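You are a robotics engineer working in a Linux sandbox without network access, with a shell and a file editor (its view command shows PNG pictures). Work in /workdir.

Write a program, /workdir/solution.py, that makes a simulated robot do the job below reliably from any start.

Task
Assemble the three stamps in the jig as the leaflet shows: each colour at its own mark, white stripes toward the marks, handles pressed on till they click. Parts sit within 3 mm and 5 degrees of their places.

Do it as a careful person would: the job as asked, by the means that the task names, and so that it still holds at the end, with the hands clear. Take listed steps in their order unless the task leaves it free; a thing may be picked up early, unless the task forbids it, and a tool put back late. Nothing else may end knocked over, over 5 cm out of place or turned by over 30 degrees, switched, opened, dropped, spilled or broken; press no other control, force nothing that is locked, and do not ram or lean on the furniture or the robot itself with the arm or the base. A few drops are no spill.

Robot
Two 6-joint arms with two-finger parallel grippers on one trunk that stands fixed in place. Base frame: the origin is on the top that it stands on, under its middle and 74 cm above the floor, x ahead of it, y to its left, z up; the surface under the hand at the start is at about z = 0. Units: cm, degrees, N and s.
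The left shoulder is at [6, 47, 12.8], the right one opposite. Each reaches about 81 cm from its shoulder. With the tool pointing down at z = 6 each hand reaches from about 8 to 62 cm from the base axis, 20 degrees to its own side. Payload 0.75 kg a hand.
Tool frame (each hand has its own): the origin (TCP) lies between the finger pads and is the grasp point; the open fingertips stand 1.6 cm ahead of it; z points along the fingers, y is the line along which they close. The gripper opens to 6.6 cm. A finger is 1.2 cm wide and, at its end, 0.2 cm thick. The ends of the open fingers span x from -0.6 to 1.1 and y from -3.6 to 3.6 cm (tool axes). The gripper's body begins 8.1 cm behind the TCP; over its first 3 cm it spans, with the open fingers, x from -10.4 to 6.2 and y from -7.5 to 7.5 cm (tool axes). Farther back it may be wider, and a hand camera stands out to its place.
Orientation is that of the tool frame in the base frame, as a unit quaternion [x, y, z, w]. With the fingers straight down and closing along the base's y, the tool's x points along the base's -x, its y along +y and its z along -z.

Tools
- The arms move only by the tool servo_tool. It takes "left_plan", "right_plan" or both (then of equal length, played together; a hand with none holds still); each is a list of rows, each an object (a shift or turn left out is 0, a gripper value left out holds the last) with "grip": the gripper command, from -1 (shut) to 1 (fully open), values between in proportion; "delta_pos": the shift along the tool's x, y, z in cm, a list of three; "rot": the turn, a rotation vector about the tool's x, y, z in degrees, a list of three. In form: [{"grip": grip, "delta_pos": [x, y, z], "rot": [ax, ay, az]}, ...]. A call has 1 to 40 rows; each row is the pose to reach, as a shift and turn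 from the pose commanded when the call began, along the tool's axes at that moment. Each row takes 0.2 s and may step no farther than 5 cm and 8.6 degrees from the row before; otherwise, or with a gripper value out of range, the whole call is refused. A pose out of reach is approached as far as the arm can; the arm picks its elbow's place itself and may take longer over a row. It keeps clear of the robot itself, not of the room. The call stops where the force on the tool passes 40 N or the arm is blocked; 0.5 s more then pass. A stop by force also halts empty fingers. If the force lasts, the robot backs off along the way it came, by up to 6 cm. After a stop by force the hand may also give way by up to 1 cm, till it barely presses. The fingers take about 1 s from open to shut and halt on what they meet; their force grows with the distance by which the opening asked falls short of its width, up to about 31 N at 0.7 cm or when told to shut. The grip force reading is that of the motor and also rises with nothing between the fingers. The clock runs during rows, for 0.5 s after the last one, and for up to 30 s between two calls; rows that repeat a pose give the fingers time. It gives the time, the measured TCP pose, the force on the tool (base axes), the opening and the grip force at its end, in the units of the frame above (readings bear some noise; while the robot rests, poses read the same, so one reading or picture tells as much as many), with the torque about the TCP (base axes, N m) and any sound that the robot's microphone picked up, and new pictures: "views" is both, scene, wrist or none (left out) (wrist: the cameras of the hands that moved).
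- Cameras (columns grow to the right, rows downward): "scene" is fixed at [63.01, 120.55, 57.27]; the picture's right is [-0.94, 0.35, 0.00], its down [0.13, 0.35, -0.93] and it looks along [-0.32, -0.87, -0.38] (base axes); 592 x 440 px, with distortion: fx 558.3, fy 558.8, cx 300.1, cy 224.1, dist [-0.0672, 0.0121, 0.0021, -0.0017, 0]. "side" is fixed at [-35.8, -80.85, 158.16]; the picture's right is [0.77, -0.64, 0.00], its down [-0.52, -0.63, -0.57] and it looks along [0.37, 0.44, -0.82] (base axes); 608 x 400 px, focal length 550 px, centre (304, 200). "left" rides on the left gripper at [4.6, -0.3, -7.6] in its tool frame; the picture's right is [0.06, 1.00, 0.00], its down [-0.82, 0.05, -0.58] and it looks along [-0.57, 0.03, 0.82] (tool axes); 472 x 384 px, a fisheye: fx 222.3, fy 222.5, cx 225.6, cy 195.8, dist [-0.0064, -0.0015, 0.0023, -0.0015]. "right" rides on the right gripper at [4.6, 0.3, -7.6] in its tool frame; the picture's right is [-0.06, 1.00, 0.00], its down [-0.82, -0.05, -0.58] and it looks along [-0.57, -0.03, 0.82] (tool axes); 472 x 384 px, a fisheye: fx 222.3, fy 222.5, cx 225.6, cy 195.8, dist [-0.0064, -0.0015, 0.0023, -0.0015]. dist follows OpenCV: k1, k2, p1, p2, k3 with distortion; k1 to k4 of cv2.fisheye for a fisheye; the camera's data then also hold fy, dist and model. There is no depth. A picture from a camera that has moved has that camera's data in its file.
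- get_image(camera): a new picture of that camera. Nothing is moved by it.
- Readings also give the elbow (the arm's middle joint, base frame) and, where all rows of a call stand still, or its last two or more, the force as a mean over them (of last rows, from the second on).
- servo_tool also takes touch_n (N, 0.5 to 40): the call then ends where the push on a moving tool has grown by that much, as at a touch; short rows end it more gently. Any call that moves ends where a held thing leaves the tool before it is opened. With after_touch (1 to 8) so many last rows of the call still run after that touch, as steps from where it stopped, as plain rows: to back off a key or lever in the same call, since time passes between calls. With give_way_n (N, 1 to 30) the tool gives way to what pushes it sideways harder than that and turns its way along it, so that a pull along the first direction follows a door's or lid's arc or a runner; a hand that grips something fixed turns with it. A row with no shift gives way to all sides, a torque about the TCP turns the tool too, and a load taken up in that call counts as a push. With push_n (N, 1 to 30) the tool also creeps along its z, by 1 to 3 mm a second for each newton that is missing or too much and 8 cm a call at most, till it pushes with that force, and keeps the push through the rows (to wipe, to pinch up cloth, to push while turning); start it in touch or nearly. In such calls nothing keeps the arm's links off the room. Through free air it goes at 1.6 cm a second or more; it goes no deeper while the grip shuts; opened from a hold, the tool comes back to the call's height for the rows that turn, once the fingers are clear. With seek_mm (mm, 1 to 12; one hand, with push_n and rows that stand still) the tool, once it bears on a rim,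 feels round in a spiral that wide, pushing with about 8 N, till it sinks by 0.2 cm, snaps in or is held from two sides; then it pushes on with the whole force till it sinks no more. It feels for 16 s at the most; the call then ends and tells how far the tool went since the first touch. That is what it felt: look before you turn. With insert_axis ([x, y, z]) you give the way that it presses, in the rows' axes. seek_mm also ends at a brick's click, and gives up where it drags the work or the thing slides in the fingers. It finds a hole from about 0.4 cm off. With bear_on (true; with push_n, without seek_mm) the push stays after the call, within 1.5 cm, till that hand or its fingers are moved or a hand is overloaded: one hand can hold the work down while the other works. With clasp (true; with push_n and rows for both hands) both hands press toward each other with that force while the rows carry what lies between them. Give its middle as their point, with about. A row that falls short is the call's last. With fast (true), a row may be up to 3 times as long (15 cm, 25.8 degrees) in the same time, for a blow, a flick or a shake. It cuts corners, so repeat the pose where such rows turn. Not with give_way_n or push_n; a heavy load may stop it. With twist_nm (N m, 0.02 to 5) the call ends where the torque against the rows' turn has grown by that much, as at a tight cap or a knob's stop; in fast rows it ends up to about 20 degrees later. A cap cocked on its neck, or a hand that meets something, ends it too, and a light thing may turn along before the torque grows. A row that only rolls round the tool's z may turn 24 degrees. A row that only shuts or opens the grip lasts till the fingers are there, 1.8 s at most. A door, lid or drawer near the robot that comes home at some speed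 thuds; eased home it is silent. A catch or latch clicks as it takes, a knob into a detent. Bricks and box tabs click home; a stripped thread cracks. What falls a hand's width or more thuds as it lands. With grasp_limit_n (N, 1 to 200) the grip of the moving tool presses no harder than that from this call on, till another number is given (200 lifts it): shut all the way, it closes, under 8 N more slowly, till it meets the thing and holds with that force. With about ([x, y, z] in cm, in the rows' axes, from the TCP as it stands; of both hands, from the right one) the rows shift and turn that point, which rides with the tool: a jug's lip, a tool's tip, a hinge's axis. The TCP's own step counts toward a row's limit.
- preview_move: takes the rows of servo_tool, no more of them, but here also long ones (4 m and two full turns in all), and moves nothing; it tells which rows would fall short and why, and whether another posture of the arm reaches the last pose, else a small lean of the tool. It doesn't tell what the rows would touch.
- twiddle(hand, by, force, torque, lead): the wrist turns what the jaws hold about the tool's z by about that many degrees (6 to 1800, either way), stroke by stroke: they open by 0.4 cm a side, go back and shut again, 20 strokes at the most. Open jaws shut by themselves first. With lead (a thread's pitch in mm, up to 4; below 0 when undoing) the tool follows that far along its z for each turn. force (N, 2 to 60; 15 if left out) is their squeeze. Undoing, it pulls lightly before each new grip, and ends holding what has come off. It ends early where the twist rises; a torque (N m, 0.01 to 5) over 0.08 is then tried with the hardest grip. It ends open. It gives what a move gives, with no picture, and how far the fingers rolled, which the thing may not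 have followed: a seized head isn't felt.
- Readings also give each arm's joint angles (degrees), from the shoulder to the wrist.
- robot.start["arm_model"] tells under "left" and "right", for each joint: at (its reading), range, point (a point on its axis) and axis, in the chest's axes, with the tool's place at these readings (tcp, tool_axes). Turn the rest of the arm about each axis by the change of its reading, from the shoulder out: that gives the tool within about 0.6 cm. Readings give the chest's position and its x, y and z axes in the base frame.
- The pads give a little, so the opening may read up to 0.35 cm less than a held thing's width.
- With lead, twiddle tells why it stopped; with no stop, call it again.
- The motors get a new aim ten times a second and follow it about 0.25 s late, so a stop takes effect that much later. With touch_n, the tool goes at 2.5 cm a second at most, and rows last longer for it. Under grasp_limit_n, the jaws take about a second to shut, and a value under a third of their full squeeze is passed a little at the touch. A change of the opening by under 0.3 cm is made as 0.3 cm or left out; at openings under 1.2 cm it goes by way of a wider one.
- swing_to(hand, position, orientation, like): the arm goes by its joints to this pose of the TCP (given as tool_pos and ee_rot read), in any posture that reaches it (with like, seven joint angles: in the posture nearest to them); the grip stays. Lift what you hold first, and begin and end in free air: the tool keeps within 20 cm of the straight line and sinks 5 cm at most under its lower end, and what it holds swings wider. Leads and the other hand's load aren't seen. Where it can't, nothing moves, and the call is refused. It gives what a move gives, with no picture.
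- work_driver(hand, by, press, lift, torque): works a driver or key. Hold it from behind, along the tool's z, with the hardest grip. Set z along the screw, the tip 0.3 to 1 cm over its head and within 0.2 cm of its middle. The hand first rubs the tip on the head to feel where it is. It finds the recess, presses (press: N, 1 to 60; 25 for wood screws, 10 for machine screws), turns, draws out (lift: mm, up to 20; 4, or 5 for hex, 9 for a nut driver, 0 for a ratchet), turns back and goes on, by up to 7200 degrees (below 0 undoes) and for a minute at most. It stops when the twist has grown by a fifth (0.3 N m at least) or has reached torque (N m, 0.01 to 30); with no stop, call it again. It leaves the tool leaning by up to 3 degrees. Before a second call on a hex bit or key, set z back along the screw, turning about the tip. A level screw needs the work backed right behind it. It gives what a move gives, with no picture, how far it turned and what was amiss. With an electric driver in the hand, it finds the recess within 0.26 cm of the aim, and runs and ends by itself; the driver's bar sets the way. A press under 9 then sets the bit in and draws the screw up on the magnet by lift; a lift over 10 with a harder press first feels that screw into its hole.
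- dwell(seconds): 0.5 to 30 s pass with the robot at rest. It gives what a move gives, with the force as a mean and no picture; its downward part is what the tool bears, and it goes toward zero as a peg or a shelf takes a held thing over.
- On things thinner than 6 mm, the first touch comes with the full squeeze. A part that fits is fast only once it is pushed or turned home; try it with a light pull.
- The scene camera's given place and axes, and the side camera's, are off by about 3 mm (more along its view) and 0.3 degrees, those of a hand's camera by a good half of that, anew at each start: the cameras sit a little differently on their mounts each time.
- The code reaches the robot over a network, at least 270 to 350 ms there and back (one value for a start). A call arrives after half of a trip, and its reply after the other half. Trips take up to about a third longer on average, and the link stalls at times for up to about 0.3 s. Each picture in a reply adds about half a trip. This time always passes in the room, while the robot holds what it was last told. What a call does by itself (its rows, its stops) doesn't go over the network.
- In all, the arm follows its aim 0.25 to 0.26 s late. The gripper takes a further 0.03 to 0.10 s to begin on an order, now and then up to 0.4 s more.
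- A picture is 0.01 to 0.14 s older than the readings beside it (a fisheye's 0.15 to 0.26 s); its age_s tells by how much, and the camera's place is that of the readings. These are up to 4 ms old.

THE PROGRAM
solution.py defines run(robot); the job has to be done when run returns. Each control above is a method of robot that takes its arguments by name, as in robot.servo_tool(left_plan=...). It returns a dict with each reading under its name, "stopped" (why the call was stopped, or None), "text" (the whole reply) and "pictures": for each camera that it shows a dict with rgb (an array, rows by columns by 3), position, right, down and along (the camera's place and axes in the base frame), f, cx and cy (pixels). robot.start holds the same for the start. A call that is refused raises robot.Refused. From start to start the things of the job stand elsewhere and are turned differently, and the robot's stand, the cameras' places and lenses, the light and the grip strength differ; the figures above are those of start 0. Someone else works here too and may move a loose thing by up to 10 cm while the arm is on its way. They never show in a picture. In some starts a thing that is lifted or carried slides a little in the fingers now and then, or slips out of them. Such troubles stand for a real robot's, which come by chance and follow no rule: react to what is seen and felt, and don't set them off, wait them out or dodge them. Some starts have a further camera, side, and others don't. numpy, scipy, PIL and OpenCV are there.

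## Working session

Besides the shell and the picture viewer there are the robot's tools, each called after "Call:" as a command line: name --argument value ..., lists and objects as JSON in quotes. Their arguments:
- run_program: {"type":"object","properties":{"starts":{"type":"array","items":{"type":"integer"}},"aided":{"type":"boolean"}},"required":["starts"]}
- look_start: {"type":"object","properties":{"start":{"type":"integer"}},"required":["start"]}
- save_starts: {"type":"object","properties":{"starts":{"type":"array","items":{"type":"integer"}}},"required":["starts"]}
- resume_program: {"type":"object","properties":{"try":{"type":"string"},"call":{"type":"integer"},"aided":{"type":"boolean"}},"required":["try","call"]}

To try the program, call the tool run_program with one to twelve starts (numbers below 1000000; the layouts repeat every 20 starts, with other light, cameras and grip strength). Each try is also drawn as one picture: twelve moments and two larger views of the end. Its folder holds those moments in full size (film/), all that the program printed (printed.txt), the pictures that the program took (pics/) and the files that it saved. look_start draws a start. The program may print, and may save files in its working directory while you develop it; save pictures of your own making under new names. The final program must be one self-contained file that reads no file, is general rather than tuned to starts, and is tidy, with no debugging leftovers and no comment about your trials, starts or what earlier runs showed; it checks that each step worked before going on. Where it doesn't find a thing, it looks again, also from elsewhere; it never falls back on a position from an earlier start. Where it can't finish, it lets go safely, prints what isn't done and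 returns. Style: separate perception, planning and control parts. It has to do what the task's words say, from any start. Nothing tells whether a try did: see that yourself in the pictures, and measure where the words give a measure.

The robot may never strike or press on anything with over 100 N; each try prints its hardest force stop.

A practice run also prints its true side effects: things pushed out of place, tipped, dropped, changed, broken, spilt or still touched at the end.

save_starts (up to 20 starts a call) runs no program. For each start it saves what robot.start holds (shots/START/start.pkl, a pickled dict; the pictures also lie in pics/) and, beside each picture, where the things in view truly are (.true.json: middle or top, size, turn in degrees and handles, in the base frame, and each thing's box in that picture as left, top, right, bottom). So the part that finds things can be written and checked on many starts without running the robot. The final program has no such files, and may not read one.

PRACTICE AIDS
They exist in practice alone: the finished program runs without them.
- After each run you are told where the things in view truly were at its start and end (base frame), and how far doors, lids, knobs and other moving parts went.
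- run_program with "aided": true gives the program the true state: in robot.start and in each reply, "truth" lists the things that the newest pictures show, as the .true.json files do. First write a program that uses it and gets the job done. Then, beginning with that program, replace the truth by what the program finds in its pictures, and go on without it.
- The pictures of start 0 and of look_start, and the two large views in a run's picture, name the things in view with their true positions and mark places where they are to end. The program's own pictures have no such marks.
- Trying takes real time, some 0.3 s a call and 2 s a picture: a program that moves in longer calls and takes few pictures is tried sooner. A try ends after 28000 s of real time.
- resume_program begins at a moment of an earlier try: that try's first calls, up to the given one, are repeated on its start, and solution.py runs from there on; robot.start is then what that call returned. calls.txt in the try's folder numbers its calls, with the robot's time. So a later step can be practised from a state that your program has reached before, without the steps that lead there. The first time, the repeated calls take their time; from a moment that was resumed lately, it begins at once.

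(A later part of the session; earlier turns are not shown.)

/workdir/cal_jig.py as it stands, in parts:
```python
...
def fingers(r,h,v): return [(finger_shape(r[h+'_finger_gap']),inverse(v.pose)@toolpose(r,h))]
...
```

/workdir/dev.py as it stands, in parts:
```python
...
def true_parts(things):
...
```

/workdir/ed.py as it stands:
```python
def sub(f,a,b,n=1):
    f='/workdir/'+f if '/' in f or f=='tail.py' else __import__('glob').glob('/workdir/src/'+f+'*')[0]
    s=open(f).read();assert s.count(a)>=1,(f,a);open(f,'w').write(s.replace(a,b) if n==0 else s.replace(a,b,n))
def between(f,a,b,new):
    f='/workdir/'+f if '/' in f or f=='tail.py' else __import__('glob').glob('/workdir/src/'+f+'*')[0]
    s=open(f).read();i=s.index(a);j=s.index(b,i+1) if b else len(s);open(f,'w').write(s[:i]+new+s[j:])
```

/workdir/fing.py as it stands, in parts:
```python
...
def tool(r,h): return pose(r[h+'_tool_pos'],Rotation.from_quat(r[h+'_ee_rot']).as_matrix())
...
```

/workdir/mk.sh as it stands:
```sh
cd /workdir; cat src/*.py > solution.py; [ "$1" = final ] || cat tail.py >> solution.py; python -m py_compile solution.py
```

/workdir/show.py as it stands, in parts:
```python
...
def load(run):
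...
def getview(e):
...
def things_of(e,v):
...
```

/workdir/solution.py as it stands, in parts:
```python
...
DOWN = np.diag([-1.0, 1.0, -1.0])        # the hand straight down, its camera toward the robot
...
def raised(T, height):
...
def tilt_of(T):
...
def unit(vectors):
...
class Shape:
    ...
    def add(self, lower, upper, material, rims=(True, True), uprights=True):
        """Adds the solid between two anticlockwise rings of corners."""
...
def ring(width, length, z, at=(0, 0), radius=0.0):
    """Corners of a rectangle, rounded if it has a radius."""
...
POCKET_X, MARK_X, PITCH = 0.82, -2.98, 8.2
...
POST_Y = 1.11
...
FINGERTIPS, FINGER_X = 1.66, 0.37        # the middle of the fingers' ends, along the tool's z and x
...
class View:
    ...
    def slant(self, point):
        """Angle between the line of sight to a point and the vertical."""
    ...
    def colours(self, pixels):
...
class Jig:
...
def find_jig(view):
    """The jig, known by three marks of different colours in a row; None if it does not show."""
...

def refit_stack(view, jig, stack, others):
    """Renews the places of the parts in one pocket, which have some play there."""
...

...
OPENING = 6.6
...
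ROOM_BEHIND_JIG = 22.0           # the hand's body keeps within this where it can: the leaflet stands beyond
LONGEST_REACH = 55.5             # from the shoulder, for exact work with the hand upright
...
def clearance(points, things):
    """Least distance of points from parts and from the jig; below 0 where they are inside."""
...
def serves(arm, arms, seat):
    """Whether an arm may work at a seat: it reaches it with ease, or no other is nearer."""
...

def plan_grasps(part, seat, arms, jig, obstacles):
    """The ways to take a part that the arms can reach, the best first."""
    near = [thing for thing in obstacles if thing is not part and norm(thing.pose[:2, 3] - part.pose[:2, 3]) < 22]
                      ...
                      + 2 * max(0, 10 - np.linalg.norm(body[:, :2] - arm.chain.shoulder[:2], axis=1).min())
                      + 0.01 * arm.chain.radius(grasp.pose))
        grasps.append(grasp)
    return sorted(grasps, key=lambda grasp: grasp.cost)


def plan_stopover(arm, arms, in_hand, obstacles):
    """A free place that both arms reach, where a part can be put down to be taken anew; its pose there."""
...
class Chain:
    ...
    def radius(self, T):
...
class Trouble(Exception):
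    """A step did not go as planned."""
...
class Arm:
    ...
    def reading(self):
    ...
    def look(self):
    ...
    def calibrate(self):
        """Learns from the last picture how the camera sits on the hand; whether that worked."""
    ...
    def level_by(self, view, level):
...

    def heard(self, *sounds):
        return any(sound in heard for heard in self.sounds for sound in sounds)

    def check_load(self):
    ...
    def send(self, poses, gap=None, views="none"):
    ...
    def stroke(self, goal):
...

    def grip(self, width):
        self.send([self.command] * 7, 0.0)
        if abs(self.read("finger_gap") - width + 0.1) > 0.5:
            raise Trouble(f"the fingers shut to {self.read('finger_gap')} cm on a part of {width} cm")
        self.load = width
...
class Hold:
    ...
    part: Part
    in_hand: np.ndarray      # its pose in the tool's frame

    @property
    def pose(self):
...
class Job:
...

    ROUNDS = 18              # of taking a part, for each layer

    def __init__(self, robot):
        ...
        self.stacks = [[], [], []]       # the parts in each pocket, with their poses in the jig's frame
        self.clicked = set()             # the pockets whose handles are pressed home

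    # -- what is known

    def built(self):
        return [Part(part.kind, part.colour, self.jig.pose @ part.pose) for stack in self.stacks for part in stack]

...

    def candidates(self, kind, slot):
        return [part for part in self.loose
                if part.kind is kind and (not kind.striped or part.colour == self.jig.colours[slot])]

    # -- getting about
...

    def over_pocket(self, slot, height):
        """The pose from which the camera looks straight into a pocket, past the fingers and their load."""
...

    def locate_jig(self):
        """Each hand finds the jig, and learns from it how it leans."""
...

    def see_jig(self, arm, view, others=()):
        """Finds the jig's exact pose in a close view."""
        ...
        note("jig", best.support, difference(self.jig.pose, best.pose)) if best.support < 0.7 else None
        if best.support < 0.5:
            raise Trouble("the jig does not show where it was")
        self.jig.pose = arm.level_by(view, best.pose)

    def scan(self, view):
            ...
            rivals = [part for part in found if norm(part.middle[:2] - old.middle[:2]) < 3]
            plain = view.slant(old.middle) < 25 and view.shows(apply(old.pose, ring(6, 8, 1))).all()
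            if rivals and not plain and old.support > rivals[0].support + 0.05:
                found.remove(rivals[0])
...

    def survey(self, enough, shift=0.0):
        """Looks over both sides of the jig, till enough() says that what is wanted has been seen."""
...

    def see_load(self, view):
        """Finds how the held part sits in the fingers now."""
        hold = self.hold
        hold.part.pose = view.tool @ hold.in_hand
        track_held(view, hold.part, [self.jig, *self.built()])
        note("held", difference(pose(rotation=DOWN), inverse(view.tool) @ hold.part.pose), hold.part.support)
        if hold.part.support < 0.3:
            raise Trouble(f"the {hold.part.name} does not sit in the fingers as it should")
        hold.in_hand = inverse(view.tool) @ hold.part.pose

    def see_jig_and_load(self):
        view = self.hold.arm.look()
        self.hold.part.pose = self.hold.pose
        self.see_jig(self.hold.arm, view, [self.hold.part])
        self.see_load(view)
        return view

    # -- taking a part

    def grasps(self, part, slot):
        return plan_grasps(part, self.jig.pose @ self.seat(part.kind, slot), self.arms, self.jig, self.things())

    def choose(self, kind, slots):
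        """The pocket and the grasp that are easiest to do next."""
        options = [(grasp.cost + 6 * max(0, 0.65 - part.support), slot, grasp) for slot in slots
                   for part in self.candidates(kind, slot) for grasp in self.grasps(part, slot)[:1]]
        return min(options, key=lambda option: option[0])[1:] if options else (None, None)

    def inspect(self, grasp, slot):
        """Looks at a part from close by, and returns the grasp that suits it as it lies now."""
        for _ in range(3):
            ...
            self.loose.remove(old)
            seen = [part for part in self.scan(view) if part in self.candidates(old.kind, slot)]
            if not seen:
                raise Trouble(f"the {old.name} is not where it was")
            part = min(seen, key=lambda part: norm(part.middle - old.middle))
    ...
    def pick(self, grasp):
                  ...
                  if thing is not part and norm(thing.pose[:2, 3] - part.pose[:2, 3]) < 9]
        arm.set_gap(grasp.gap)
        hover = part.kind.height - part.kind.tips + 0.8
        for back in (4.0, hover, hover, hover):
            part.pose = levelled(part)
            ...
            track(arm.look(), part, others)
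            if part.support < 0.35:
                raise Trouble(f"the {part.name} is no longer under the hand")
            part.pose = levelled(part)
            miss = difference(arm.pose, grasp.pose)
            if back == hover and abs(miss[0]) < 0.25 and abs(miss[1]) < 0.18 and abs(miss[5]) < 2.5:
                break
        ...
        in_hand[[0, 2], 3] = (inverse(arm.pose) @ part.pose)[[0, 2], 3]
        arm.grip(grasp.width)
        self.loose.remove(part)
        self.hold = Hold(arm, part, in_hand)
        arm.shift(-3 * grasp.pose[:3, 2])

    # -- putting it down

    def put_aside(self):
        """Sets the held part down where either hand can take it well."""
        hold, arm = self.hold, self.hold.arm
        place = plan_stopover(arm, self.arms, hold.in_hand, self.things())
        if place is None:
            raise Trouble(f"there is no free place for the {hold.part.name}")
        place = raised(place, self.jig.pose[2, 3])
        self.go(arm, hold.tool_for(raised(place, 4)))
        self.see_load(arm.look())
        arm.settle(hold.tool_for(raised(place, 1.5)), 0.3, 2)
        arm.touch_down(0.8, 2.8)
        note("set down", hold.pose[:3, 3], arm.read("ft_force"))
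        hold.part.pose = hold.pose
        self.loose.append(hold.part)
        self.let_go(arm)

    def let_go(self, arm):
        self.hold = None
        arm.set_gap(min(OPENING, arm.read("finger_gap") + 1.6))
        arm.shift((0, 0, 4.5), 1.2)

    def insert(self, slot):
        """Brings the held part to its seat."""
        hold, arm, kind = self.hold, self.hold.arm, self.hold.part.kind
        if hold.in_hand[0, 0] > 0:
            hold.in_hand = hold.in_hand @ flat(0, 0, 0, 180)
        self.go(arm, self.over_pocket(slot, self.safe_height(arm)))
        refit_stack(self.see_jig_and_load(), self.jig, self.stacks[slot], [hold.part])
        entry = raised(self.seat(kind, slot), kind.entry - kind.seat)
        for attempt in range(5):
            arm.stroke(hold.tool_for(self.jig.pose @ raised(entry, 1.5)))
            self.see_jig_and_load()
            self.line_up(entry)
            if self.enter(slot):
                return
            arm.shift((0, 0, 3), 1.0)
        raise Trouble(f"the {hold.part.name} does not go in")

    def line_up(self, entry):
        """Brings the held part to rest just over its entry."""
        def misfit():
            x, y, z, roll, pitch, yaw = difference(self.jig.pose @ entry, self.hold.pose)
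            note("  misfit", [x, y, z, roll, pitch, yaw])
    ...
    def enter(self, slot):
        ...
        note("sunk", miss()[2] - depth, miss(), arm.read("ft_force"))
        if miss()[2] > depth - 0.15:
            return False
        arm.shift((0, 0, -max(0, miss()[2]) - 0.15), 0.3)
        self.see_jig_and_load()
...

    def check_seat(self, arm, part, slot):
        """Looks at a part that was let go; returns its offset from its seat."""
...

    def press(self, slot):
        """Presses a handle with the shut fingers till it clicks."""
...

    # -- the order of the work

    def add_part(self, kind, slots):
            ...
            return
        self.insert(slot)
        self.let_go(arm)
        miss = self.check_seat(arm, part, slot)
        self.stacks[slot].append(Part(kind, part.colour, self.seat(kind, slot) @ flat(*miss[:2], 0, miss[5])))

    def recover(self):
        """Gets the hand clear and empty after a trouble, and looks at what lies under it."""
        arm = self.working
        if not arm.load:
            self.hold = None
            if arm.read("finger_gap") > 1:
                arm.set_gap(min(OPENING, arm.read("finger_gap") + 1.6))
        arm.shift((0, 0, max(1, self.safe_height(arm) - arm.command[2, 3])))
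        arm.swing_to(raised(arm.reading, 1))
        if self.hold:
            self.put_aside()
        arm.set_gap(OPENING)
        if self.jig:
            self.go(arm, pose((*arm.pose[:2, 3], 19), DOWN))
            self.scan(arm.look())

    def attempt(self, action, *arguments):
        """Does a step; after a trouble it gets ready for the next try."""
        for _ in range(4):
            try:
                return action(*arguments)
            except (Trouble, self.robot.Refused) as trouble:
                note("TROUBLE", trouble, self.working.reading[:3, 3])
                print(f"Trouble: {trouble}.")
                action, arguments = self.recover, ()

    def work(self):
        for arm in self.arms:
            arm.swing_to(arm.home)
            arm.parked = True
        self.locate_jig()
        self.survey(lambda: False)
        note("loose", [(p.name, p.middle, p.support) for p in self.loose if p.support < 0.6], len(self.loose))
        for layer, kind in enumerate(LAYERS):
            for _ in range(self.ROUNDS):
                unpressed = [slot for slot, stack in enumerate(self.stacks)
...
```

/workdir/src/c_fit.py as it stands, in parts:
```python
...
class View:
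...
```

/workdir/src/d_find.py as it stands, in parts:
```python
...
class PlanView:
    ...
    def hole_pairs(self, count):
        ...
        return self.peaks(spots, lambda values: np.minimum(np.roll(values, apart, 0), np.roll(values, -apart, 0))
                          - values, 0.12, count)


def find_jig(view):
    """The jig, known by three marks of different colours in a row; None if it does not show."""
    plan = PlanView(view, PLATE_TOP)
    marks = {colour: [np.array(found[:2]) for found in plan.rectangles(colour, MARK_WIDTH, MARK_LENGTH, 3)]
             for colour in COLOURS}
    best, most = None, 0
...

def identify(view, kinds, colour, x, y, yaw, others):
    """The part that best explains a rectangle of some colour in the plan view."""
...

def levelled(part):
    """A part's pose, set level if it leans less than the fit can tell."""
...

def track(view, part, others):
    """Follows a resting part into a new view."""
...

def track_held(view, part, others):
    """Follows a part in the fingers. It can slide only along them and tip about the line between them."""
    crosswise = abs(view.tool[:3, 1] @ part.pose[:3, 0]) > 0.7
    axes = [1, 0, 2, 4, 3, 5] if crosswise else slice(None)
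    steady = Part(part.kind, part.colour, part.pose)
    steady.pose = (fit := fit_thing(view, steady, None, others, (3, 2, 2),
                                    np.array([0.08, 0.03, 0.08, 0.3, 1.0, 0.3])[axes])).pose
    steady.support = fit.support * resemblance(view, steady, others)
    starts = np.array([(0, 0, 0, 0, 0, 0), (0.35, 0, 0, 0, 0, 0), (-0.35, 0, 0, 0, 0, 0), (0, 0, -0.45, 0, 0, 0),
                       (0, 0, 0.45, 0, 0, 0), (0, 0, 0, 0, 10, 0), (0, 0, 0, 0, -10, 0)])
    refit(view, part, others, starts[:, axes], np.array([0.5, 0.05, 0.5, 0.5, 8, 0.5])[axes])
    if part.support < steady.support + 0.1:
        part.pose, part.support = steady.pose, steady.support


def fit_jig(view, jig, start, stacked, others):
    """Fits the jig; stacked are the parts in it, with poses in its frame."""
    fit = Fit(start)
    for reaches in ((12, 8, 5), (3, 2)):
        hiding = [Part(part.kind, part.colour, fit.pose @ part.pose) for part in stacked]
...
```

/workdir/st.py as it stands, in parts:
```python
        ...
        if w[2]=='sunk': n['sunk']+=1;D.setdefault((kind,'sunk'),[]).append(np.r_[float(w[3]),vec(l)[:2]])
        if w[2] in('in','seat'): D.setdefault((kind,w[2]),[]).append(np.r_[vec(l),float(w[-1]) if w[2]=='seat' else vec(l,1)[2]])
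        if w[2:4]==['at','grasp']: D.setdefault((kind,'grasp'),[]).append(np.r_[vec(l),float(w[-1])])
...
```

View /workdir/v/a.png

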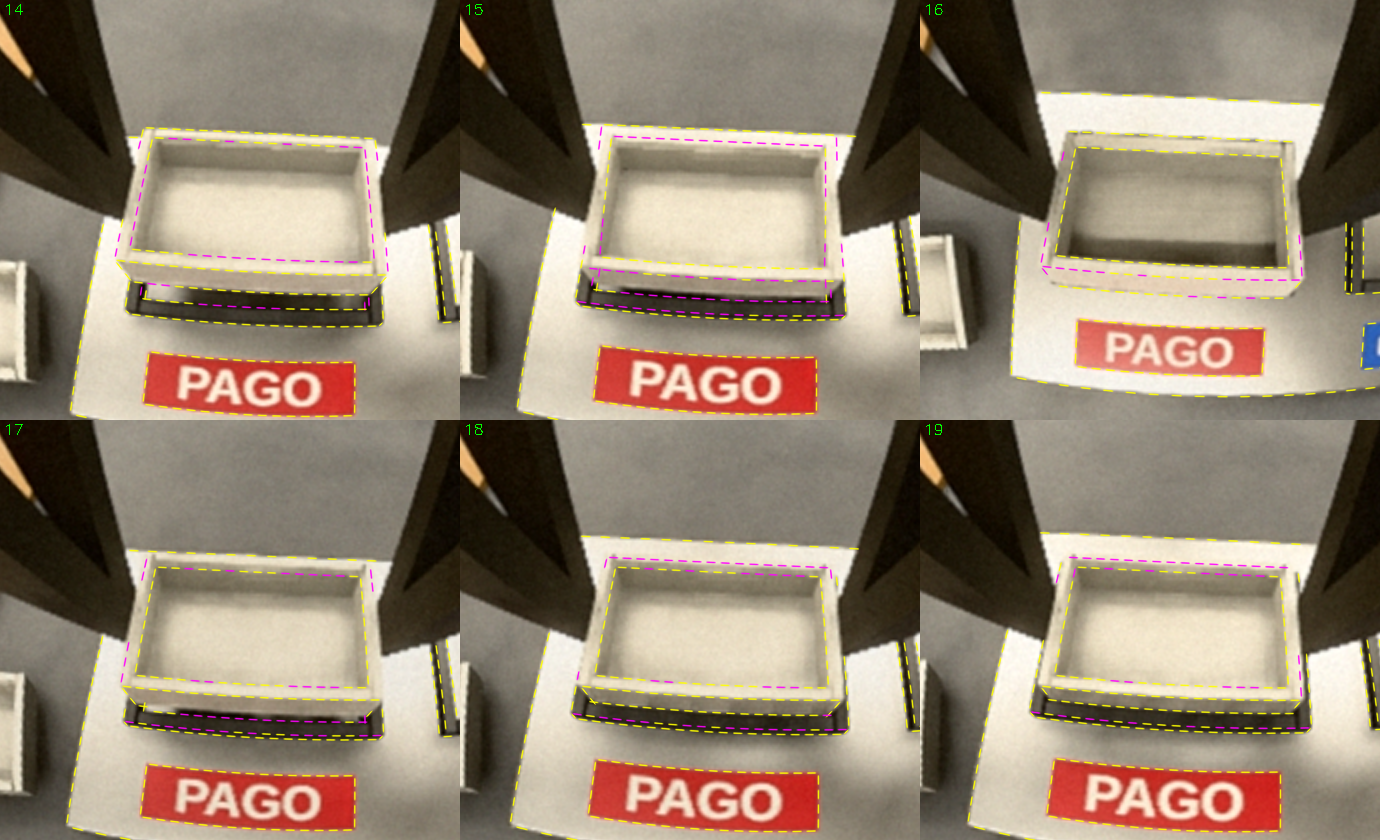

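```bash
cd /workdir && python - <<'E'
from ed import *
between('d','def track_held','def fit_jig','''def track_held(view, part, others):
    """Follows a part in the fingers. It can slide only along them and tip about the line between them.

    A change is believed only where the picture speaks clearly for it."""
    crosswise = abs(view.tool[:3, 1] @ part.pose[:3, 0]) > 0.7
    axes = [1, 0, 2, 4, 3, 5] if crosswise else slice(None)
    kept, crept, slid = (Part(part.kind, part.colour, part.pose) for _ in range(3))
    hold_to(view, kept, others, np.array([0.03, 0.02, 0.005, 0.1, 0.05, 0.2])[axes])
    hold_to(view, crept, others, np.array([0.08, 0.03, 0.08, 0.3, 1.0, 0.3])[axes])
    starts = np.array([(0, 0, 0, 0, 0, 0), (0.35, 0, 0, 0, 0, 0), (-0.35, 0, 0, 0, 0, 0), (0, 0, -0.45, 0, 0, 0),
                       (0, 0, 0.45, 0, 0, 0), (0, 0, 0, 0, 10, 0), (0, 0, 0, 0, -10, 0)])
    if crept.support < 0.8:
        refit(view, slid, others, starts[:, axes], np.array([0.5, 0.05, 0.5, 0.5, 8, 0.5])[axes])
    doubt = 0.08 if part.kind is COVER else 0.02
    best = max(((kept, 0), (crept, doubt), (slid, 0.12 + 1.5 * doubt)), key=lambda trial: trial[0].support - trial[1])[0]
    part.pose, part.support = best.pose, best.support


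''')
sub('d','def track(view','''def hold_to(view, part, others, sigma):
    """Renews a part's pose within narrow bounds."""
    fit = fit_thing(view, part, None, others, (3, 2, 2), sigma)
    part.pose = fit.pose
    part.support = fit.support * resemblance(view, part, others)


def track(view''')
E
cat > t_held.py <<'E'
exec(open('/workdir/show.py').read().split("if __name__")[0])
R={}
for run in sys.argv[1:]:
    L=load(run);cur=None;line=[]
    for i,e in enumerate(L):
        ps=[p for p in e.get('parts',[]) if p[0]=='track_held']
        if not ps:
            if line and os.environ.get('V') and kind is COVER: print(run[-3:],i,' '.join(line))
            cur=None;line=[];continue
        n,k,c,T0,T,sup=ps[0];kind=LAYERS[k]
        v=getview(e);oth=[t for t in things_of(dict(e,parts=[]),v)]
        if cur is None: cur=T0
        elif norm(difference(T0,last)[3:])>90: cur=cur@flat(0,0,0,180)
        p=Part(kind,c,v.pose@cur);track_held(v,p,oth);cur=inverse(v.pose)@p.pose;last=T
        if 'jig' in e and e['truth']:
            J=oth[0].pose
            tj=[t for t in e['truth'] if 'jig' in t['name']]
            cands=[t for t in true_parts(e['truth']) if t.kind is kind and t.colour==c and norm(t.pose[:2,3]-p.pose[:2,3])<2.5]
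            if not tj or not cands: continue
            t=max(cands,key=lambda t:t.pose[2,3]);tc=t.pose[:3,3]-np.r_[tj[0]['centre'][:2],0]
            if t.pose[2,3]>7 or t.tilt>5: continue
            new=(inverse(J)@p.pose)[:3,3]-tc;old=(inverse(J)@v.pose@T)[:3,3]-tc
            R.setdefault(kind.name,[]).append(np.r_[new,old]);line.append('%.2f/%.2f(%.2f)'%(new[2],old[2],p.support))
for k,a in R.items():
    a=np.array(a);print(k,len(a),'med',np.median(a,0),'sd',a.std(0),'max',np.abs(a-np.median(a,0)).max(0))
E
time V=1 python t_held.py 015_start10{1,2,3,4,5}
```

```text
101 24 0.03/0.16(0.36) -0.00/0.06(0.64) -0.00/0.05(0.62) 0.03/-0.17(0.36) 0.10/0.07(0.56) 0.07/0.02(0.65) 0.16/0.12(0.65) 0.08/0.05(0.55) 0.10/0.06(0.45) 0.12/0.08(0.45)
101 37 0.05/0.05(0.67) 0.05/0.06(0.67) -0.01/0.02(0.62) 0.00/0.02(0.49) -0.02/0.00(0.50)
101 50 0.04/0.05(0.64) -0.13/-0.22(0.58) -0.09/-0.17(0.53) -0.16/-0.22(0.49)
102 23 -0.03/-0.01(0.63) -0.07/0.01(0.47) -0.05/0.03(0.55) -0.06/0.01(0.60) 0.02/0.12(0.54) -0.03/0.02(0.63) 0.00/0.05(0.63) 0.02/0.17(0.51) -0.05/0.07(0.46) -0.05/0.06(0.44)
102 32 0.01/0.01(0.62) 0.10/0.09(0.54) 0.07/0.07(0.42) 0.07/0.05(0.42)
102 46 -0.02/-0.02(0.64) 0.06/0.06(0.62) -0.02/-0.03(0.46) -0.02/-0.04(0.49)
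103 22 -0.00/0.02(0.61) 0.03/-0.32(0.45) 0.05/-0.30(0.37) 0.06/-0.27(0.41)
103 35 0.08/0.14(0.60) 0.02/0.05(0.44) -0.04/-0.09(0.36) -0.03/-0.16(0.39)
103 49 0.01/-0.23(0.42) 0.02/-0.07(0.57) 0.15/0.06(0.51) -0.14/-0.28(0.42) -0.22/-0.28(0.50)
104 18 0.01/0.02(0.64) 0.06/0.11(0.61) 0.04/0.05(0.41) 0.03/0.02(0.38)
104 31 0.19/0.19(0.72) 0.04/0.02(0.72) 0.06/0.02(0.69) 0.07/0.03(0.48) 0.04/0.01(0.47)
104 44 0.01/0.06(0.60) -0.01/-0.04(0.44) -0.06/-0.03(0.63) -0.03/-0.02(0.41) 0.01/0.01(0.41)
105 20 0.02/0.05(0.72) 0.06/0.07(0.67) 0.28/-0.02(0.44) -0.20/-0.23(0.60) -0.18/-0.20(0.52) -0.15/-0.17(0.52)
105 34 -0.02/0.02(0.67) -0.03/0.04(0.49) -0.03/0.05(0.50) -0.03/0.03(0.47) -0.04/0.02(0.47)
105 48 -0.07/-0.05(0.63) -0.03/0.00(0.51) -0.02/0.00(0.66) -0.02/0.03(0.39) -0.03/0.04(0.39)
dust cover 80 med [0.03 0.01 0.01 0.03 0.01 0.02] sd [0.04 0.04 0.08 0.07 0.04 0.11] max [0.09 0.09 0.28 0.54 0.09 0.34]
die holder 88 med [ 0.11  0.   -0.11  0.1   0.   -0.1 ] sd [0.04 0.04 0.04 0.05 0.04 0.04] max [0.11 0.1  0.1  0.09 0.1  0.11]
housing 68 med [ 0.09  0.   -0.06  0.09 -0.   -0.06] sd [0.04 0.03 0.04 0.04 0.03 0.04] max [0.1  0.07 0.09 0.1  0.07 0.09]
handle 73 med [ 0.12 -0.   -0.05  0.11 -0.   -0.03] sd [0.04 0.04 0.03 0.04 0.03 0.03] max [0.09 0.07 0.09 0.08 0.07 0.07]
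real	0m55.010s
user	0m53.832s
sys	0m0.260s
```

```bash
cd /workdir && cp -r src src_v1 && python - <<'E'
from ed import *
sub('d','''    best = max(((kept, 0), (crept, doubt), (slid, 0.12 + 1.5 * doubt)), key=lambda trial: trial[0].support - trial[1])[0]
    part.pose, part.support = best.pose, best.support
''','''    trials = {kept: 0, crept: doubt, slid: 0.12 + 1.5 * doubt}
    part.pose = max(trials, key=lambda trial: trial.support - trials[trial]).pose
    part.support = max(trial.support for trial in trials)
''')
# identification at any height
between('d','def identify','def levelled','''def identify(view, kinds, colour, place, others):
    """The part that best explains a rectangle of some colour, at a place on a surface."""
    reach = np.clip(130 / (view.pose[2, 3] - place[2, 3] - 2), 4, 10)
    trials = []
    for kind in kinds:
        for turned, rolled in itertools.product((0, 180) if kind.striped else (0,), (0, -14, 14)):
            start = place @ flat(0, 0, 0.3 + kind.height / 2, turned) @ step((0, 0, 0, 0, rolled, 0))
            part = Part(kind, colour, start @ flat(0, 0, -kind.height / 2))
            fit = fit_thing(view, part, None, others, (reach, 0.6 * reach, 0.35 * reach), (2, 2, 0.6, 6, 6, 20))
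            part.pose = fit.pose
            part.support = fit.support * resemblance(view, part, others, holes=True)
            trials.append(part)
    part = max(trials, key=lambda trial: trial.support)
    fit = fit_thing(view, part, None, others, (3, 2))
    part.pose = fit.pose
    part.support = fit.support * resemblance(view, part, others, holes=True) * (fit.amount > 10)
    return part


def find_parts(view, known):
    """The loose parts that lie on the table or on a board under the camera, apart from the known things."""
    plan = PlanView(view, 1.8)
    parts = []
    for colour in (*COLOURS, DARK, WHITE):
        kinds = {DARK: (HOUSING,), WHITE: (COVER,)}.get(colour, (DIE, HANDLE))
        for x, y, yaw in plan.part_places(colour):
            if not any(covers(thing, (x, y)) for thing in [*known, *parts]):
                part = identify(view, kinds, colour, flat(x, y, 0, yaw), [*known, *parts])
                if part.support > 0.4:
                    parts.append(part)
    return parts


def find_on_jig(view, kind, colour, jig, built):
    """A given part that lies anywhere on the jig, or on what is built there; None if none shows."""
    trials = []
    for level in (PLATE_TOP, kind.seat, kind.entry, kind.entry + 1):
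        for x, y, yaw in PlanView(view, level + kind.height).part_places(colour):
            if covers(jig, (x, y)):
                trials.append(identify(view, (kind,), colour, flat(x, y, level - 0.3, yaw), [jig, *built]))
    others = [part for part in trials if part.support > 0.55 and part.middle[2] > PLATE_TOP
              and not any(old.kind is kind and norm(old.middle - part.middle) < 1.2 for old in built)]
    return max(others, key=lambda part: part.support, default=None)


def covers(thing, place):
    """Whether a place lies within the outline of a part or of the jig."""
    size = (JIG_WIDTH, JIG_LENGTH) if isinstance(thing, Jig) else (thing.kind.width + 1, thing.kind.length + 1)
    return bool(np.all(np.abs(apply(inverse(thing.pose), (*place[:2], 1.5))[:2]) < np.array(size) / 2))


''')
sub('d','''                          - values, 0.12, count)
''','''                          - values, 0.12, count)

    def part_places(self, colour):
        """Where parts of some colour may be."""
        if colour == DARK:
            return self.hole_pairs(5) + self.rectangles(DARK, 3.4, 5.6, 4)
        return self.rectangles(WHITE, 3.4, 5.6, 6) if colour == WHITE else self.rectangles(colour, 3.3, 5.5, 3)
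''')
E
cat > t_onjig.py <<'E'
exec(open('/workdir/show.py').read().split("if __name__")[0])
# views of check_seat: the part is there (positive); then the same view asking for a further part of that kind (negative)
for run in sys.argv[1:]:
    L=load(run);out=[]
    for i,e in enumerate(L[:200]):
        ps=[p for p in e.get('parts',[]) if p[0]=='track']
        if not ps or 'jig' not in e: continue
        v=getview(e);th=things_of(e,v);part,jig,built=th[0],th[1],th[2:]
        t=time.time()
        a=find_on_jig(v,part.kind,part.colour,jig,built)
        b=find_on_jig(v,part.kind,part.colour,jig,built+[part])
        out.append('%s %s%s'%(part.kind.name[:3],'MISS' if a is None else '%.2f'%a.support+('' if norm(a.middle-part.middle)<.3 else 'OFF'+str(a.middle-part.middle)),'' if b is None else ' FALSE %.2f %s'%(b.support,(inverse(jig.pose)@b.pose)[:3,3])))
    print(run,' | '.join(out),'%.1fs'%(time.time()-t))
E
time python t_onjig.py 015_start10{0,1,2,3,5}
```

```text
015_start100 dus MISS | dus 0.81OFF[-0.02  8.29 -0.17] FALSE 0.81 [0.82 0.15 1.16] 2.9s
015_start101 dus MISS | dus MISS | dus MISS | die MISS | die MISS | die MISS | hou MISS | hou 0.89 | hou MISS | han 0.90 | han 0.88 | han MISS 1.3s
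015_start102 dus MISS | dus MISS | dus MISS | die MISS | die MISS | die MISS | hou MISS | hou MISS | hou 0.93 | han 0.89 | han 0.86 | han 0.84 1.3s
015_start103 dus MISS | dus 0.63OFF[-0.31 -0.2   0.9 ] | dus MISS | die MISS | die MISS | die MISS | hou MISS | hou MISS | hou MISS | han 0.87 | han 0.84 | han 0.88 1.2s
015_start105 dus MISS | dus MISS | dus MISS | die MISS | die MISS | die MISS | hou MISS | hou 0.92 | hou MISS | han 0.88 | han 0.91 | han 0.87 1.3s
real	1m49.916s
user	1m47.219s
sys	0m0.474s
```

```bash
cd /workdir && cat > t_dbg.py <<'E'
exec(open('/workdir/show.py').read().split("if __name__")[0])
L=load(sys.argv[1]);n=0
for i,e in enumerate(L[:200]):
    ps=[p for p in e.get('parts',[]) if p[0]=='track']
    if not ps or 'jig' not in e: continue
    n+=1
    if n not in (1,4,7): continue
    v=getview(e);th=things_of(e,v);part,jig,built=th[0],th[1],th[2:]
    print(i,part.name,part.pose[:3,3],v.pose[:3,3])
    for level in (part.kind.seat,):
        for x,y,yaw in PlanView(v,level+part.kind.height).part_places(part.colour):
            p=identify(v,(part.kind,),part.colour,flat(x,y,level-.3,yaw),[jig,*built])
            print('  ',np.array([x,y,yaw]),covers(jig,(x,y)),p.pose[:3,3],'%.2f'%p.support)
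E
python t_dbg.py 015_start101
```

```text
24 dust cover [34.67  0.28  1.24] [33.1   0.14 15.02]
   [34.35  9.14 90.  ] False [34.33 10.07  0.53] 0.83
   [ 35.6    1.14 170.  ] True [34.99  0.83  1.12] 0.33
   [ 31.35   1.89 160.  ] True [31.38  1.67  0.92] 0.43
   [ 36.35  -4.36 140.  ] True [35.52 -5.1   1.5 ] 0.00
   [30.85 -1.36  0.  ] True [31.27 -0.87  0.37] 0.37
59 red die holder [34.73  0.19  1.43] [33.16  0.23 17.85]
   [33.16 -0.02 70.  ] True [33.42  0.36  2.45] 0.15
95 housing [ 34.8  -16.34   2.72] [ 33.11 -16.37  17.23]
   [ 35.36 -23.87  40.  ] False [ 35.45 -25.93   0.35] 0.91
   [ 33.61  -6.62 140.  ] True [33.69 -6.36  2.01] 0.00
   [ 35.11 -12.87   0.  ] True [ 34.97 -13.27   3.16] 0.09
   [ 35.61 -16.12   0.  ] True [ 35.64 -16.35   2.71] 0.12
   [33.61 -9.87 40.  ] True [33.61 -9.23  1.85] 0.00
   [ 34.61 -16.37   0.  ] True [ 34.8  -16.34   2.72] 0.49
   [ 34.36  -5.12 170.  ] True [34.29 -4.74  2.61] 0.24
   [ 35.11 -23.37  30.  ] False [ 35.4  -25.03   1.24] 0.52
   [ 34.61 -10.12 150.  ] True [34.89 -9.68  2.38] 0.00
```

```bash
cd /workdir && python - <<'E'
from ed import *
between('d','def find_on_jig','def covers','''def find_on_jig(view, kind, colour, jig, built):
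    """A given part that lies anywhere on the jig, or on what is built there; None if none shows."""
    places = [jig.pose @ flat(POCKET_X + x, pocket + y, kind.seat, 0) for pocket in (-PITCH, 0, PITCH)
              for x, y in ((0, 0), (-1, 0), (1, 0), (0, -1), (0, 1))]
    for level in (PLATE_TOP, kind.entry):
        places += [flat(x, y, level - 0.3, yaw) for x, y, yaw in PlanView(view, level + kind.height).part_places(colour)]
    trials = [identify(view, (kind,), colour, place, [jig, *built]) for place in places
              if covers(jig, place[:3, 3]) and view.slant(place[:3, 3]) < 35]
    found = [part for part in trials if part.support > 0.55 and part.middle[2] > PLATE_TOP
             and not any(old.kind is kind and norm(old.middle - part.middle) < 1.2 for old in built)]
    return max(found, key=lambda part: part.support, default=None)


''')
between('d','def refit_stack',None,'''def offset_from_seat(view, part, others):
    """How far a part lies from the pose that it should rest in; None if it is not seated there."""
    seat, settled = part.pose, Part(part.kind, part.colour, part.pose)
    track(view, part, others)
    hold_to(view, settled, others, (0.1, 0.1, 0.01, 0.1, 0.1, 1.5))
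    miss = difference(seat, part.pose)
    note("seat", miss, settled.support, part.support)
    if part.support > 0.4 and norm(miss[:2]) < 0.25 and abs(miss[2]) < 0.3 and norm(miss[3:]) < 5:
        return miss
    miss = difference(seat, settled.pose)
    return miss if settled.support > max(0.4, part.support - 0.12) and norm(miss[:2]) < 0.25 else None


def refit_stack(view, jig, stack, others):
    """Renews the places of the parts in one pocket, which have some play there."""
    placed = [Part(part.kind, part.colour, jig.pose @ part.pose) for part in stack]
    for index in range(len(stack) - 1, 0 if len(stack) > 1 else -1, -1):
        hiding = [jig, *others, *placed[:index], *placed[index + 1:]]
        fit = fit_thing(view, placed[index], None, hiding, (4, 3, 2), (0.1, 0.1, 0.02, 0.2, 0.2, 1.5))
        change = difference(placed[index].pose, fit.pose)
        note("stack", stack[index].name, change, fit.support)
        if fit.support > 0.35:
            stack[index].pose = stack[index].pose @ flat(*change[:2], 0, change[5])
''')

sub('g','''    ROUNDS = 18              # of taking a part, for each layer
''','''    ROUNDS = 16              # of taking a part, for each layer
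    PRESSES = 4              # on each handle
''')
sub('g','''        self.clicked = set()             # the pockets whose handles are pressed home
''','''        self.clicked = set()             # the pockets whose handles are pressed home
        self.jig_in_doubt = False
        self.pocket_in_doubt = None
        self.astray = None               # a part that got away, with the pose that it had last
        self.failed_grasps = []
''')
between('g','    def locate_jig','    def see_jig(','''    def locate_jig(self, arm):
        """Finds the jig from high up, and learns from it how the hand leans."""
        places = [(35, 4), (35, -3), (27, 4), (43, 10), (35, 16), (20, 4), (27, 18)]
        if self.jig:
            places.insert(0, (self.jig.pose[0, 3] + 1, max(self.jig.pose[1, 3] * arm.side, 0)))
        for x, y in places:
            self.go(arm, pose((x, y * arm.side, 17), DOWN))
            arm.look()
            if not arm.load:
                arm.calibrate()
            view = arm.view()
            jig = find_jig(view)
            if jig:
                self.jig, self.jig_in_doubt = Jig(jig.colours, arm.level_by(view, jig.pose)), False
                return
        raise Trouble(f"the {arm.hand} hand does not find the jig")

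''')
sub('g','''        if best.support < 0.5:
            raise Trouble("the jig does''','''        if best.support < 0.5:
            self.jig_in_doubt = True
            raise Trouble("the jig does''')
sub('g','''            plain = view.slant(old.middle) < 25 and view.shows(apply(old.pose, ring(6, 8, 1))).all()
''','''            plain = (view.slant(old.middle) < 25 and view.shows(apply(old.pose, ring(6, 8, 1))).all()
                     and not covers(self.jig, old.middle))
''')
between('g','    def survey','    def see_load','''    def scan_jig(self, arm, view, wanted):
        """Looks for a part of the wanted sort on the jig; returns it in a list if it lies loose there."""
        self.see_jig(arm, view)
        part = find_on_jig(view, wanted.kind, wanted.colour, self.jig, self.built())
        note("on jig", part and (part.name, (inverse(self.jig.pose) @ part.pose)[:3, 3], tilt_of(part.pose), part.support))
        if part is None:
            return []
        for slot, stack in enumerate(self.stacks):
            if len(stack) == LAYERS.index(part.kind) and self.suits(part, slot):
                if norm((self.jig.pose @ self.seat(part.kind, slot) - part.pose)[:3, 3]) < 0.5:
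                    if self.accept(view, Part(part.kind, part.colour, part.pose), slot):
                        return []
        self.loose = [old for old in self.loose if norm(old.middle - part.middle) > 2.5] + [part]
        return [part]

    def look_down_on(self, place, height):
        """Brings the nearer hand over a place, or as near as it gets; returns the arm and its view."""
        arm = min(self.arms, key=lambda arm: norm(place - arm.chain.shoulder[:2]) - 8 * (arm is self.working))
        away = place - arm.chain.shoulder[:2]
        place = arm.chain.shoulder[:2] + unit(away) * np.clip(norm(away), 18, LONGEST_REACH - 2)
        self.go(arm, pose((min(place[0], self.jig.pose[0, 3] + ROOM_BEHIND_JIG - 7), place[1], height), DOWN))
        return arm, arm.look()

    def survey(self, enough, shift=0.0):
        """Looks over both sides of the jig, till enough() says that what is wanted has been seen."""
        for arm in self.arms:
            for x in (49, 38, 27, 16):
                if enough():
                    return
                self.go(arm, pose((x - abs(shift) / 3, self.jig.pose[1, 3] + arm.side * (30 + shift), 21), DOWN))
                self.scan(arm.look())

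    def search(self, kind, slots):
        for shift in (0, -13, 11, -24):
            self.survey(lambda: any(self.candidates(kind, slot) for slot in slots), shift)

    def search_round(self, part):
        """Looks for a part that got away, round the place where it was last."""
        def count():
            return sum(other.kind is part.kind and other.colour == part.colour for other in self.loose + self.built())

        known = count()
        for shift in ((0, 0), (-9, 0), (0, 10), (0, -10), (9, 0)):
            place = part.middle[:2] + shift
            arm, view = self.look_down_on(place, 17)
            self.scan(view)
            if count() <= known and clearance([(*place, 0)], [self.jig]) < 6:
                self.scan_jig(arm, view, part)
            if count() > known:
                return

''')
sub('g','''        return [part for part in self.loose
                if part.kind is kind and (not kind.striped or part.colour == self.jig.colours[slot])]
''','''        return [part for part in self.loose if part.kind is kind and self.suits(part, slot)]
''')
sub('g','''    def candidates(''','''    def suits(self, part, slot):
        return not part.kind.striped or part.colour == self.jig.colours[slot]

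    def candidates(''')
sub('g','''        if hold.part.support < 0.3:
''','''        if hold.part.support < 0.27:
''')
between('g','    def grasps(','    def inspect','''    def grasps(self, part, slot):
        seat = self.jig.pose @ self.seat(part.kind, slot)
        return plan_grasps(part, seat, self.arms, self.jig, self.things(), self.failed_grasps)

    def choose(self, kind, slots):
        """The pocket and the grasp to do next: a part that lies on the jig, else the easiest."""
        options = [(grasp.cost + 6 * max(0, 0.65 - part.support) - 20 * covers(self.jig, part.middle), slot, grasp)
                   for slot in slots for part in self.candidates(kind, slot) for grasp in self.grasps(part, slot)[:1]]
        return min(options, key=lambda option: option[0])[1:] if options else (None, None)

''')
sub('g','''            seen = [part for part in self.scan(view) if part in self.candidates(old.kind, slot)]
            if not seen:
                raise''','''            seen = self.scan_jig(arm, view, old) if covers(self.jig, old.middle) else self.scan(view)
            seen = [part for part in seen if part in self.candidates(old.kind, slot)]
            if not seen:
                self.astray = old
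                raise''')
sub('g','''        arm.set_gap(grasp.gap)
        hover''','''        arm.set_gap(grasp.gap)
        self.failed_grasps.append((arm, grasp.pose))
        hover''')
sub('g','''            if part.support < 0.35:
                raise Trouble(f"the {part.name} is no longer under the hand")
''','''            if part.support < 0.35:
                self.loose.remove(part)
                self.astray = part
                raise Trouble(f"the {part.name} is no longer under the hand")
''')
sub('g','''        arm.grip(grasp.width)
        self.loose.remove(part)
        self.hold = Hold(arm, part, in_hand)
        arm.shift(-3 * grasp.pose[:3, 2])
''','''        self.loose.remove(part)
        self.hold = Hold(arm, part, in_hand, part.pose)
        arm.grip(grasp.width)
        arm.shift(-3 * grasp.pose[:3, 2])
        self.failed_grasps.pop()
''')
sub('g','''    in_hand: np.ndarray      # its pose in the tool's frame
''','''    in_hand: np.ndarray      # its pose in the tool's frame
    origin: np.ndarray       # the pose from which it was taken
''')
between('g','    def put_aside','    def let_go','''    def put_aside(self):
        """Sets the held part down where either hand can take it well, or else back where it was."""
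        hold, arm = self.hold, self.hold.arm
        place = plan_stopover(arm, self.arms, hold.in_hand, self.things())
        place = hold.origin if place is None else raised(place, self.jig.pose[2, 3])
        self.go(arm, hold.tool_for(raised(place, 4)))
        if self.see_load(arm.look()):
            arm.settle(hold.tool_for(raised(place, 1.5)), 0.3, 2)
            arm.touch_down(0.8, 2.8)
        else:
            self.astray = hold.part
            arm.touch_down(1.0, 5.3)
        note("set down", hold.pose[:3, 3], arm.read("ft_force"))
        hold.part.pose = hold.pose
        if self.astray is not hold.part:
            self.loose.append(hold.part)
        self.let_go(arm)

''')
between('g','    def see_load','    # -- taking a part','''    def see_load(self, view):
        """Finds how the held part sits in the fingers now; whether it shows there."""
        hold = self.hold
        hold.part.pose = view.tool @ hold.in_hand
        track_held(view, hold.part, [self.jig, *self.built()])
        note("held", difference(pose(rotation=DOWN), inverse(view.tool) @ hold.part.pose), hold.part.support)
        if hold.part.support > 0.27:
            hold.in_hand = inverse(view.tool) @ hold.part.pose
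        return hold.part.support > 0.27

    def see_jig_and_load(self):
        view = self.hold.arm.look()
        self.hold.part.pose = self.hold.pose
        self.see_jig(self.hold.arm, view, [self.hold.part])
        if not self.see_load(view):
            raise Trouble(f"the {self.hold.part.name} does not sit in the fingers as it should")
        return view

''')
between('g','    def insert','    def line_up','''    def insert(self, slot):
        """Brings the held part to its seat."""
        hold, arm, kind = self.hold, self.hold.arm, self.hold.part.kind
        if hold.in_hand[0, 0] > 0:
            hold.in_hand = hold.in_hand @ flat(0, 0, 0, 180)
        self.pocket_in_doubt = slot
        arm.sounds.clear()
        for bias in (0, 0, -0.07, 0.07, 0):
            self.go(arm, self.over_pocket(slot, self.safe_height(arm)))
            refit_stack(self.see_jig_and_load(), self.jig, self.stacks[slot], [hold.part])
            entry = self.seat(kind, slot) @ flat(bias, 0, kind.entry - kind.seat)
            arm.stroke(hold.tool_for(self.jig.pose @ raised(entry, 1.5)))
            self.see_jig_and_load()
            self.line_up(entry)
            if self.enter(slot):
                self.pocket_in_doubt = None
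                return
            arm.shift((0, 0, 3), 1.0)
        raise Trouble(f"the {hold.part.name} does not go in")

''')
sub('g','''        if miss()[2] > depth - 0.15:
            return False
''','''        if miss()[2] > depth + 0.6:
            raise Trouble(f"something is in the way of the {self.hold.part.name}")
        if miss()[2] > depth - 0.15:
            return False
''')
between('g','    def check_seat','    def press','''    def accept(self, view, part, slot):
        """Counts a part as built in if the view shows it seated in a pocket; whether it does."""
        seat = self.seat(part.kind, slot)
        part.pose = self.jig.pose @ seat
        miss = offset_from_seat(view, part, [self.jig, *self.built()])
        if miss is not None:
            self.stacks[slot].append(Part(part.kind, part.colour, seat @ flat(*miss[:2], 0, miss[5])))
        return miss is not None

    def check_top(self, arm, slot):
        """Makes sure that the uppermost part in a pocket is seated."""
        top = self.stacks[slot][-1]
        self.pocket_in_doubt = slot
        arm.travel(self.over_pocket(slot, top.kind.seat + top.kind.top + 5.5), 0)
        view = arm.look()
        self.see_jig(arm, view)
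        self.pocket_in_doubt = None
        if not self.accept(view, self.stacks[slot].pop(), slot):
            self.astray = top
            self.clicked.discard(slot)
            raise Trouble(f"the {top.name} is not seated")

''')
between('g','    def press','    # -- the order','''    def press(self, slot, along):
        """Presses a handle with the shut fingers till it clicks."""
        top = self.stacks[slot][-1].pose @ pose((0, along, HANDLE.height))
        arm = self.arm_for(slot)
        self.pocket_in_doubt = slot
        self.go(arm, self.over_pocket(slot, top[2, 3] + 5.5))
        self.see_jig(arm, arm.look())
        arm.set_gap(0.0)
        arm.settle(self.jig.pose @ top @ pose((FINGER_X, 0, FINGERTIPS + 0.8), DOWN), 0.15)
        arm.sounds.clear()
        try:
            arm.touch_down(0.6, 1.8)
            for _ in range(16):
                if arm.heard_click() or arm.read("ft_force")[2] > 35:
                    break
                arm.bear_down(5)
            note("press", _, arm.pose[:3, 3], arm.read("ft_force"), arm.sounds)
            if arm.heard_click() and arm.read("ft_force")[2] < 30:
                arm.bear_down(5)
        finally:
            if arm.heard_click():
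                self.clicked.add(slot)
        arm.shift((0, 0, 5))
        arm.set_gap(OPENING)
        self.check_top(arm, slot)
        if slot not in self.clicked:
            raise Trouble(f"the {self.stacks[slot][-1].name} does not click")

''')
sub('g','''    def over_pocket(''','''    def arm_for(self, slot):
        seat = self.jig.pose @ self.seat(COVER, slot)
        return min(self.arms, key=lambda arm: (not serves(arm, self.arms, seat), arm is not self.working))

    def over_pocket(''')
between('g','''        self.insert(slot)
        self.let_go(arm)''',None,'''        self.insert(slot)
        self.stacks[slot].append(Part(kind, part.colour, self.seat(kind, slot)))
        self.let_go(arm)
        if kind is HANDLE and arm.heard_click():
            self.clicked.add(slot)
        self.check_top(arm, slot)

    def recover(self):
        """Gets the hand clear and empty after a trouble, and looks at all that is in doubt."""
        arm = self.working
        if self.hold and not arm.load:
            self.hold.part.pose = self.hold.pose
            self.astray, self.hold = self.hold.part, None
        if not arm.load and arm.read("finger_gap") > 1:
            arm.set_gap(min(OPENING, arm.read("finger_gap") + 1.6))
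        arm.shift((0, 0, max(1, self.safe_height(arm) - arm.command[2, 3])))
        arm.swing_to(raised(arm.reading, 1))
        if self.jig_in_doubt:
            self.locate_jig(arm)
        if self.hold:
            self.put_aside()
        arm.set_gap(OPENING)
        if self.astray:
            self.search_round(self.astray)
            self.astray = None
        slot, self.pocket_in_doubt = self.pocket_in_doubt, None
        if slot is not None and self.stacks[slot] and not any(covers(self.jig, part.middle) for part in self.loose):
            arm = self.arm_for(slot)
            self.go(arm, self.over_pocket(slot, self.safe_height(arm) + 2))
            self.check_top(arm, slot)

    def attempt(self, action, *arguments):
        """Does a step; whether it went well. After a trouble it gets ready for the next try."""
        for count in range(5):
            try:
                action(*arguments)
                return count == 0
            except (Trouble, self.robot.Refused) as trouble:
                note("TROUBLE", trouble, self.working.reading[:3, 3])
                print(f"Trouble: {trouble}.")
                action, arguments = self.recover, ()
        return False

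    def get_ready(self):
        for arm in self.arms:
            self.working = arm
            arm.swing_to(arm.home)
            arm.parked = True
        for arm in self.arms:
            self.locate_jig(arm)
        self.survey(lambda: False)
        note("loose", [(p.name, p.middle, p.support) for p in self.loose if p.support < 0.6], len(self.loose))

    def assemble(self):
        rounds, presses = [0] * len(LAYERS), [0] * len(self.stacks)
        while True:
            layers = [len(stack) for stack in self.stacks]
            unpressed = [slot for slot, layer in enumerate(layers)
                         if layer == len(LAYERS) and slot not in self.clicked and presses[slot] < self.PRESSES]
            layer = min((layer for layer in layers if layer < len(LAYERS) and rounds[layer] < self.ROUNDS), default=None)
            if self.hold and not self.attempt(self.recover):
                return
            if unpressed:
                self.attempt(self.press, unpressed[0], (0, POST_Y, -POST_Y, 0)[presses[unpressed[0]]])
                presses[unpressed[0]] += 1
            elif layer is not None:
                self.attempt(self.add_part, LAYERS[layer], [slot for slot in range(3) if layers[slot] == layer])
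                rounds[layer] += 1
            else:
                return

    def report(self):
        if self.jig is None:
            print("Not done: the jig was not found, so no stamp is assembled.")
            return
        for slot, stack in enumerate(self.stacks):
            lacking = ", ".join(kind.name for kind in LAYERS[len(stack):])
            state = f"not done, it lacks: {lacking}" if lacking else "not done, its handle has not clicked"
            print(f"The {COLOURS[self.jig.colours[slot]]} stamp is {'done' if slot in self.clicked else state}.")

    def work(self):
        if any(self.attempt(self.get_ready) for _ in range(2)) or self.jig:
            self.assemble()
        for arm in self.arms:
            any(self.attempt(self.park, arm) for _ in range(2))
        self.report()


def run(robot):
    Job(robot).work()
''')
sub('f','''    def heard(self, *sounds):
        return any(sound in heard for heard in self.sounds for sound in sounds)
''','''    def heard_click(self):
        return any("snap" in sound or "click" in sound for sound in self.sounds)
''')
sub('f','''    def grip(self, width):
        self.send([self.command] * 7, 0.0)
''','''    def grip(self, width):
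        self.load = None
        self.send([self.command] * 7, 0.0)
''')
sub('e','''def plan_grasps(part, seat, arms, jig, obstacles):
    """The ways to take a part that the arms can reach, the best first."""''','''def plan_grasps(part, seat, arms, jig, obstacles, failures):
    """The ways to take a part that the arms can reach, the best first; failures are earlier arms and their poses."""''')
sub('e','''                      + 0.01 * arm.chain.radius(grasp.pose))
''','''                      + 0.01 * arm.chain.radius(grasp.pose)
                      + 2 * sum(other is arm and norm(difference(T, grasp.pose) / (1, 1, 1, 30, 30, 30)) < 1
                                for other, T in failures))
''')
sub('/workdir/mk.sh'[9:] if 0 else './mk.sh','cat src/*.py > solution.py; [ "$1" = final ] || cat tail.py >> solution.py;','if [ "$1" = final ]; then cat src/*.py | grep -v "^ *note(" > solution.py; else cat src/*.py tail.py > solution.py; fi;')
sub('./st.py',"float(w[-1]) if w[2]=='seat' else vec(l,1)[2]","float(w[-1]) if w[2]=='seat' else vec(l,-1)[2]")
E
sh mk.sh && cat mk.sh && python -m pyflakes solution.py 2>&1 | head
```

```text
cd /workdir; if [ "$1" = final ]; then cat src/*.py | grep -v "^ *note(" > solution.py; else cat src/*.py tail.py > solution.py; fi; python -m py_compile solution.py
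python3.13: No module named pyflakes
```

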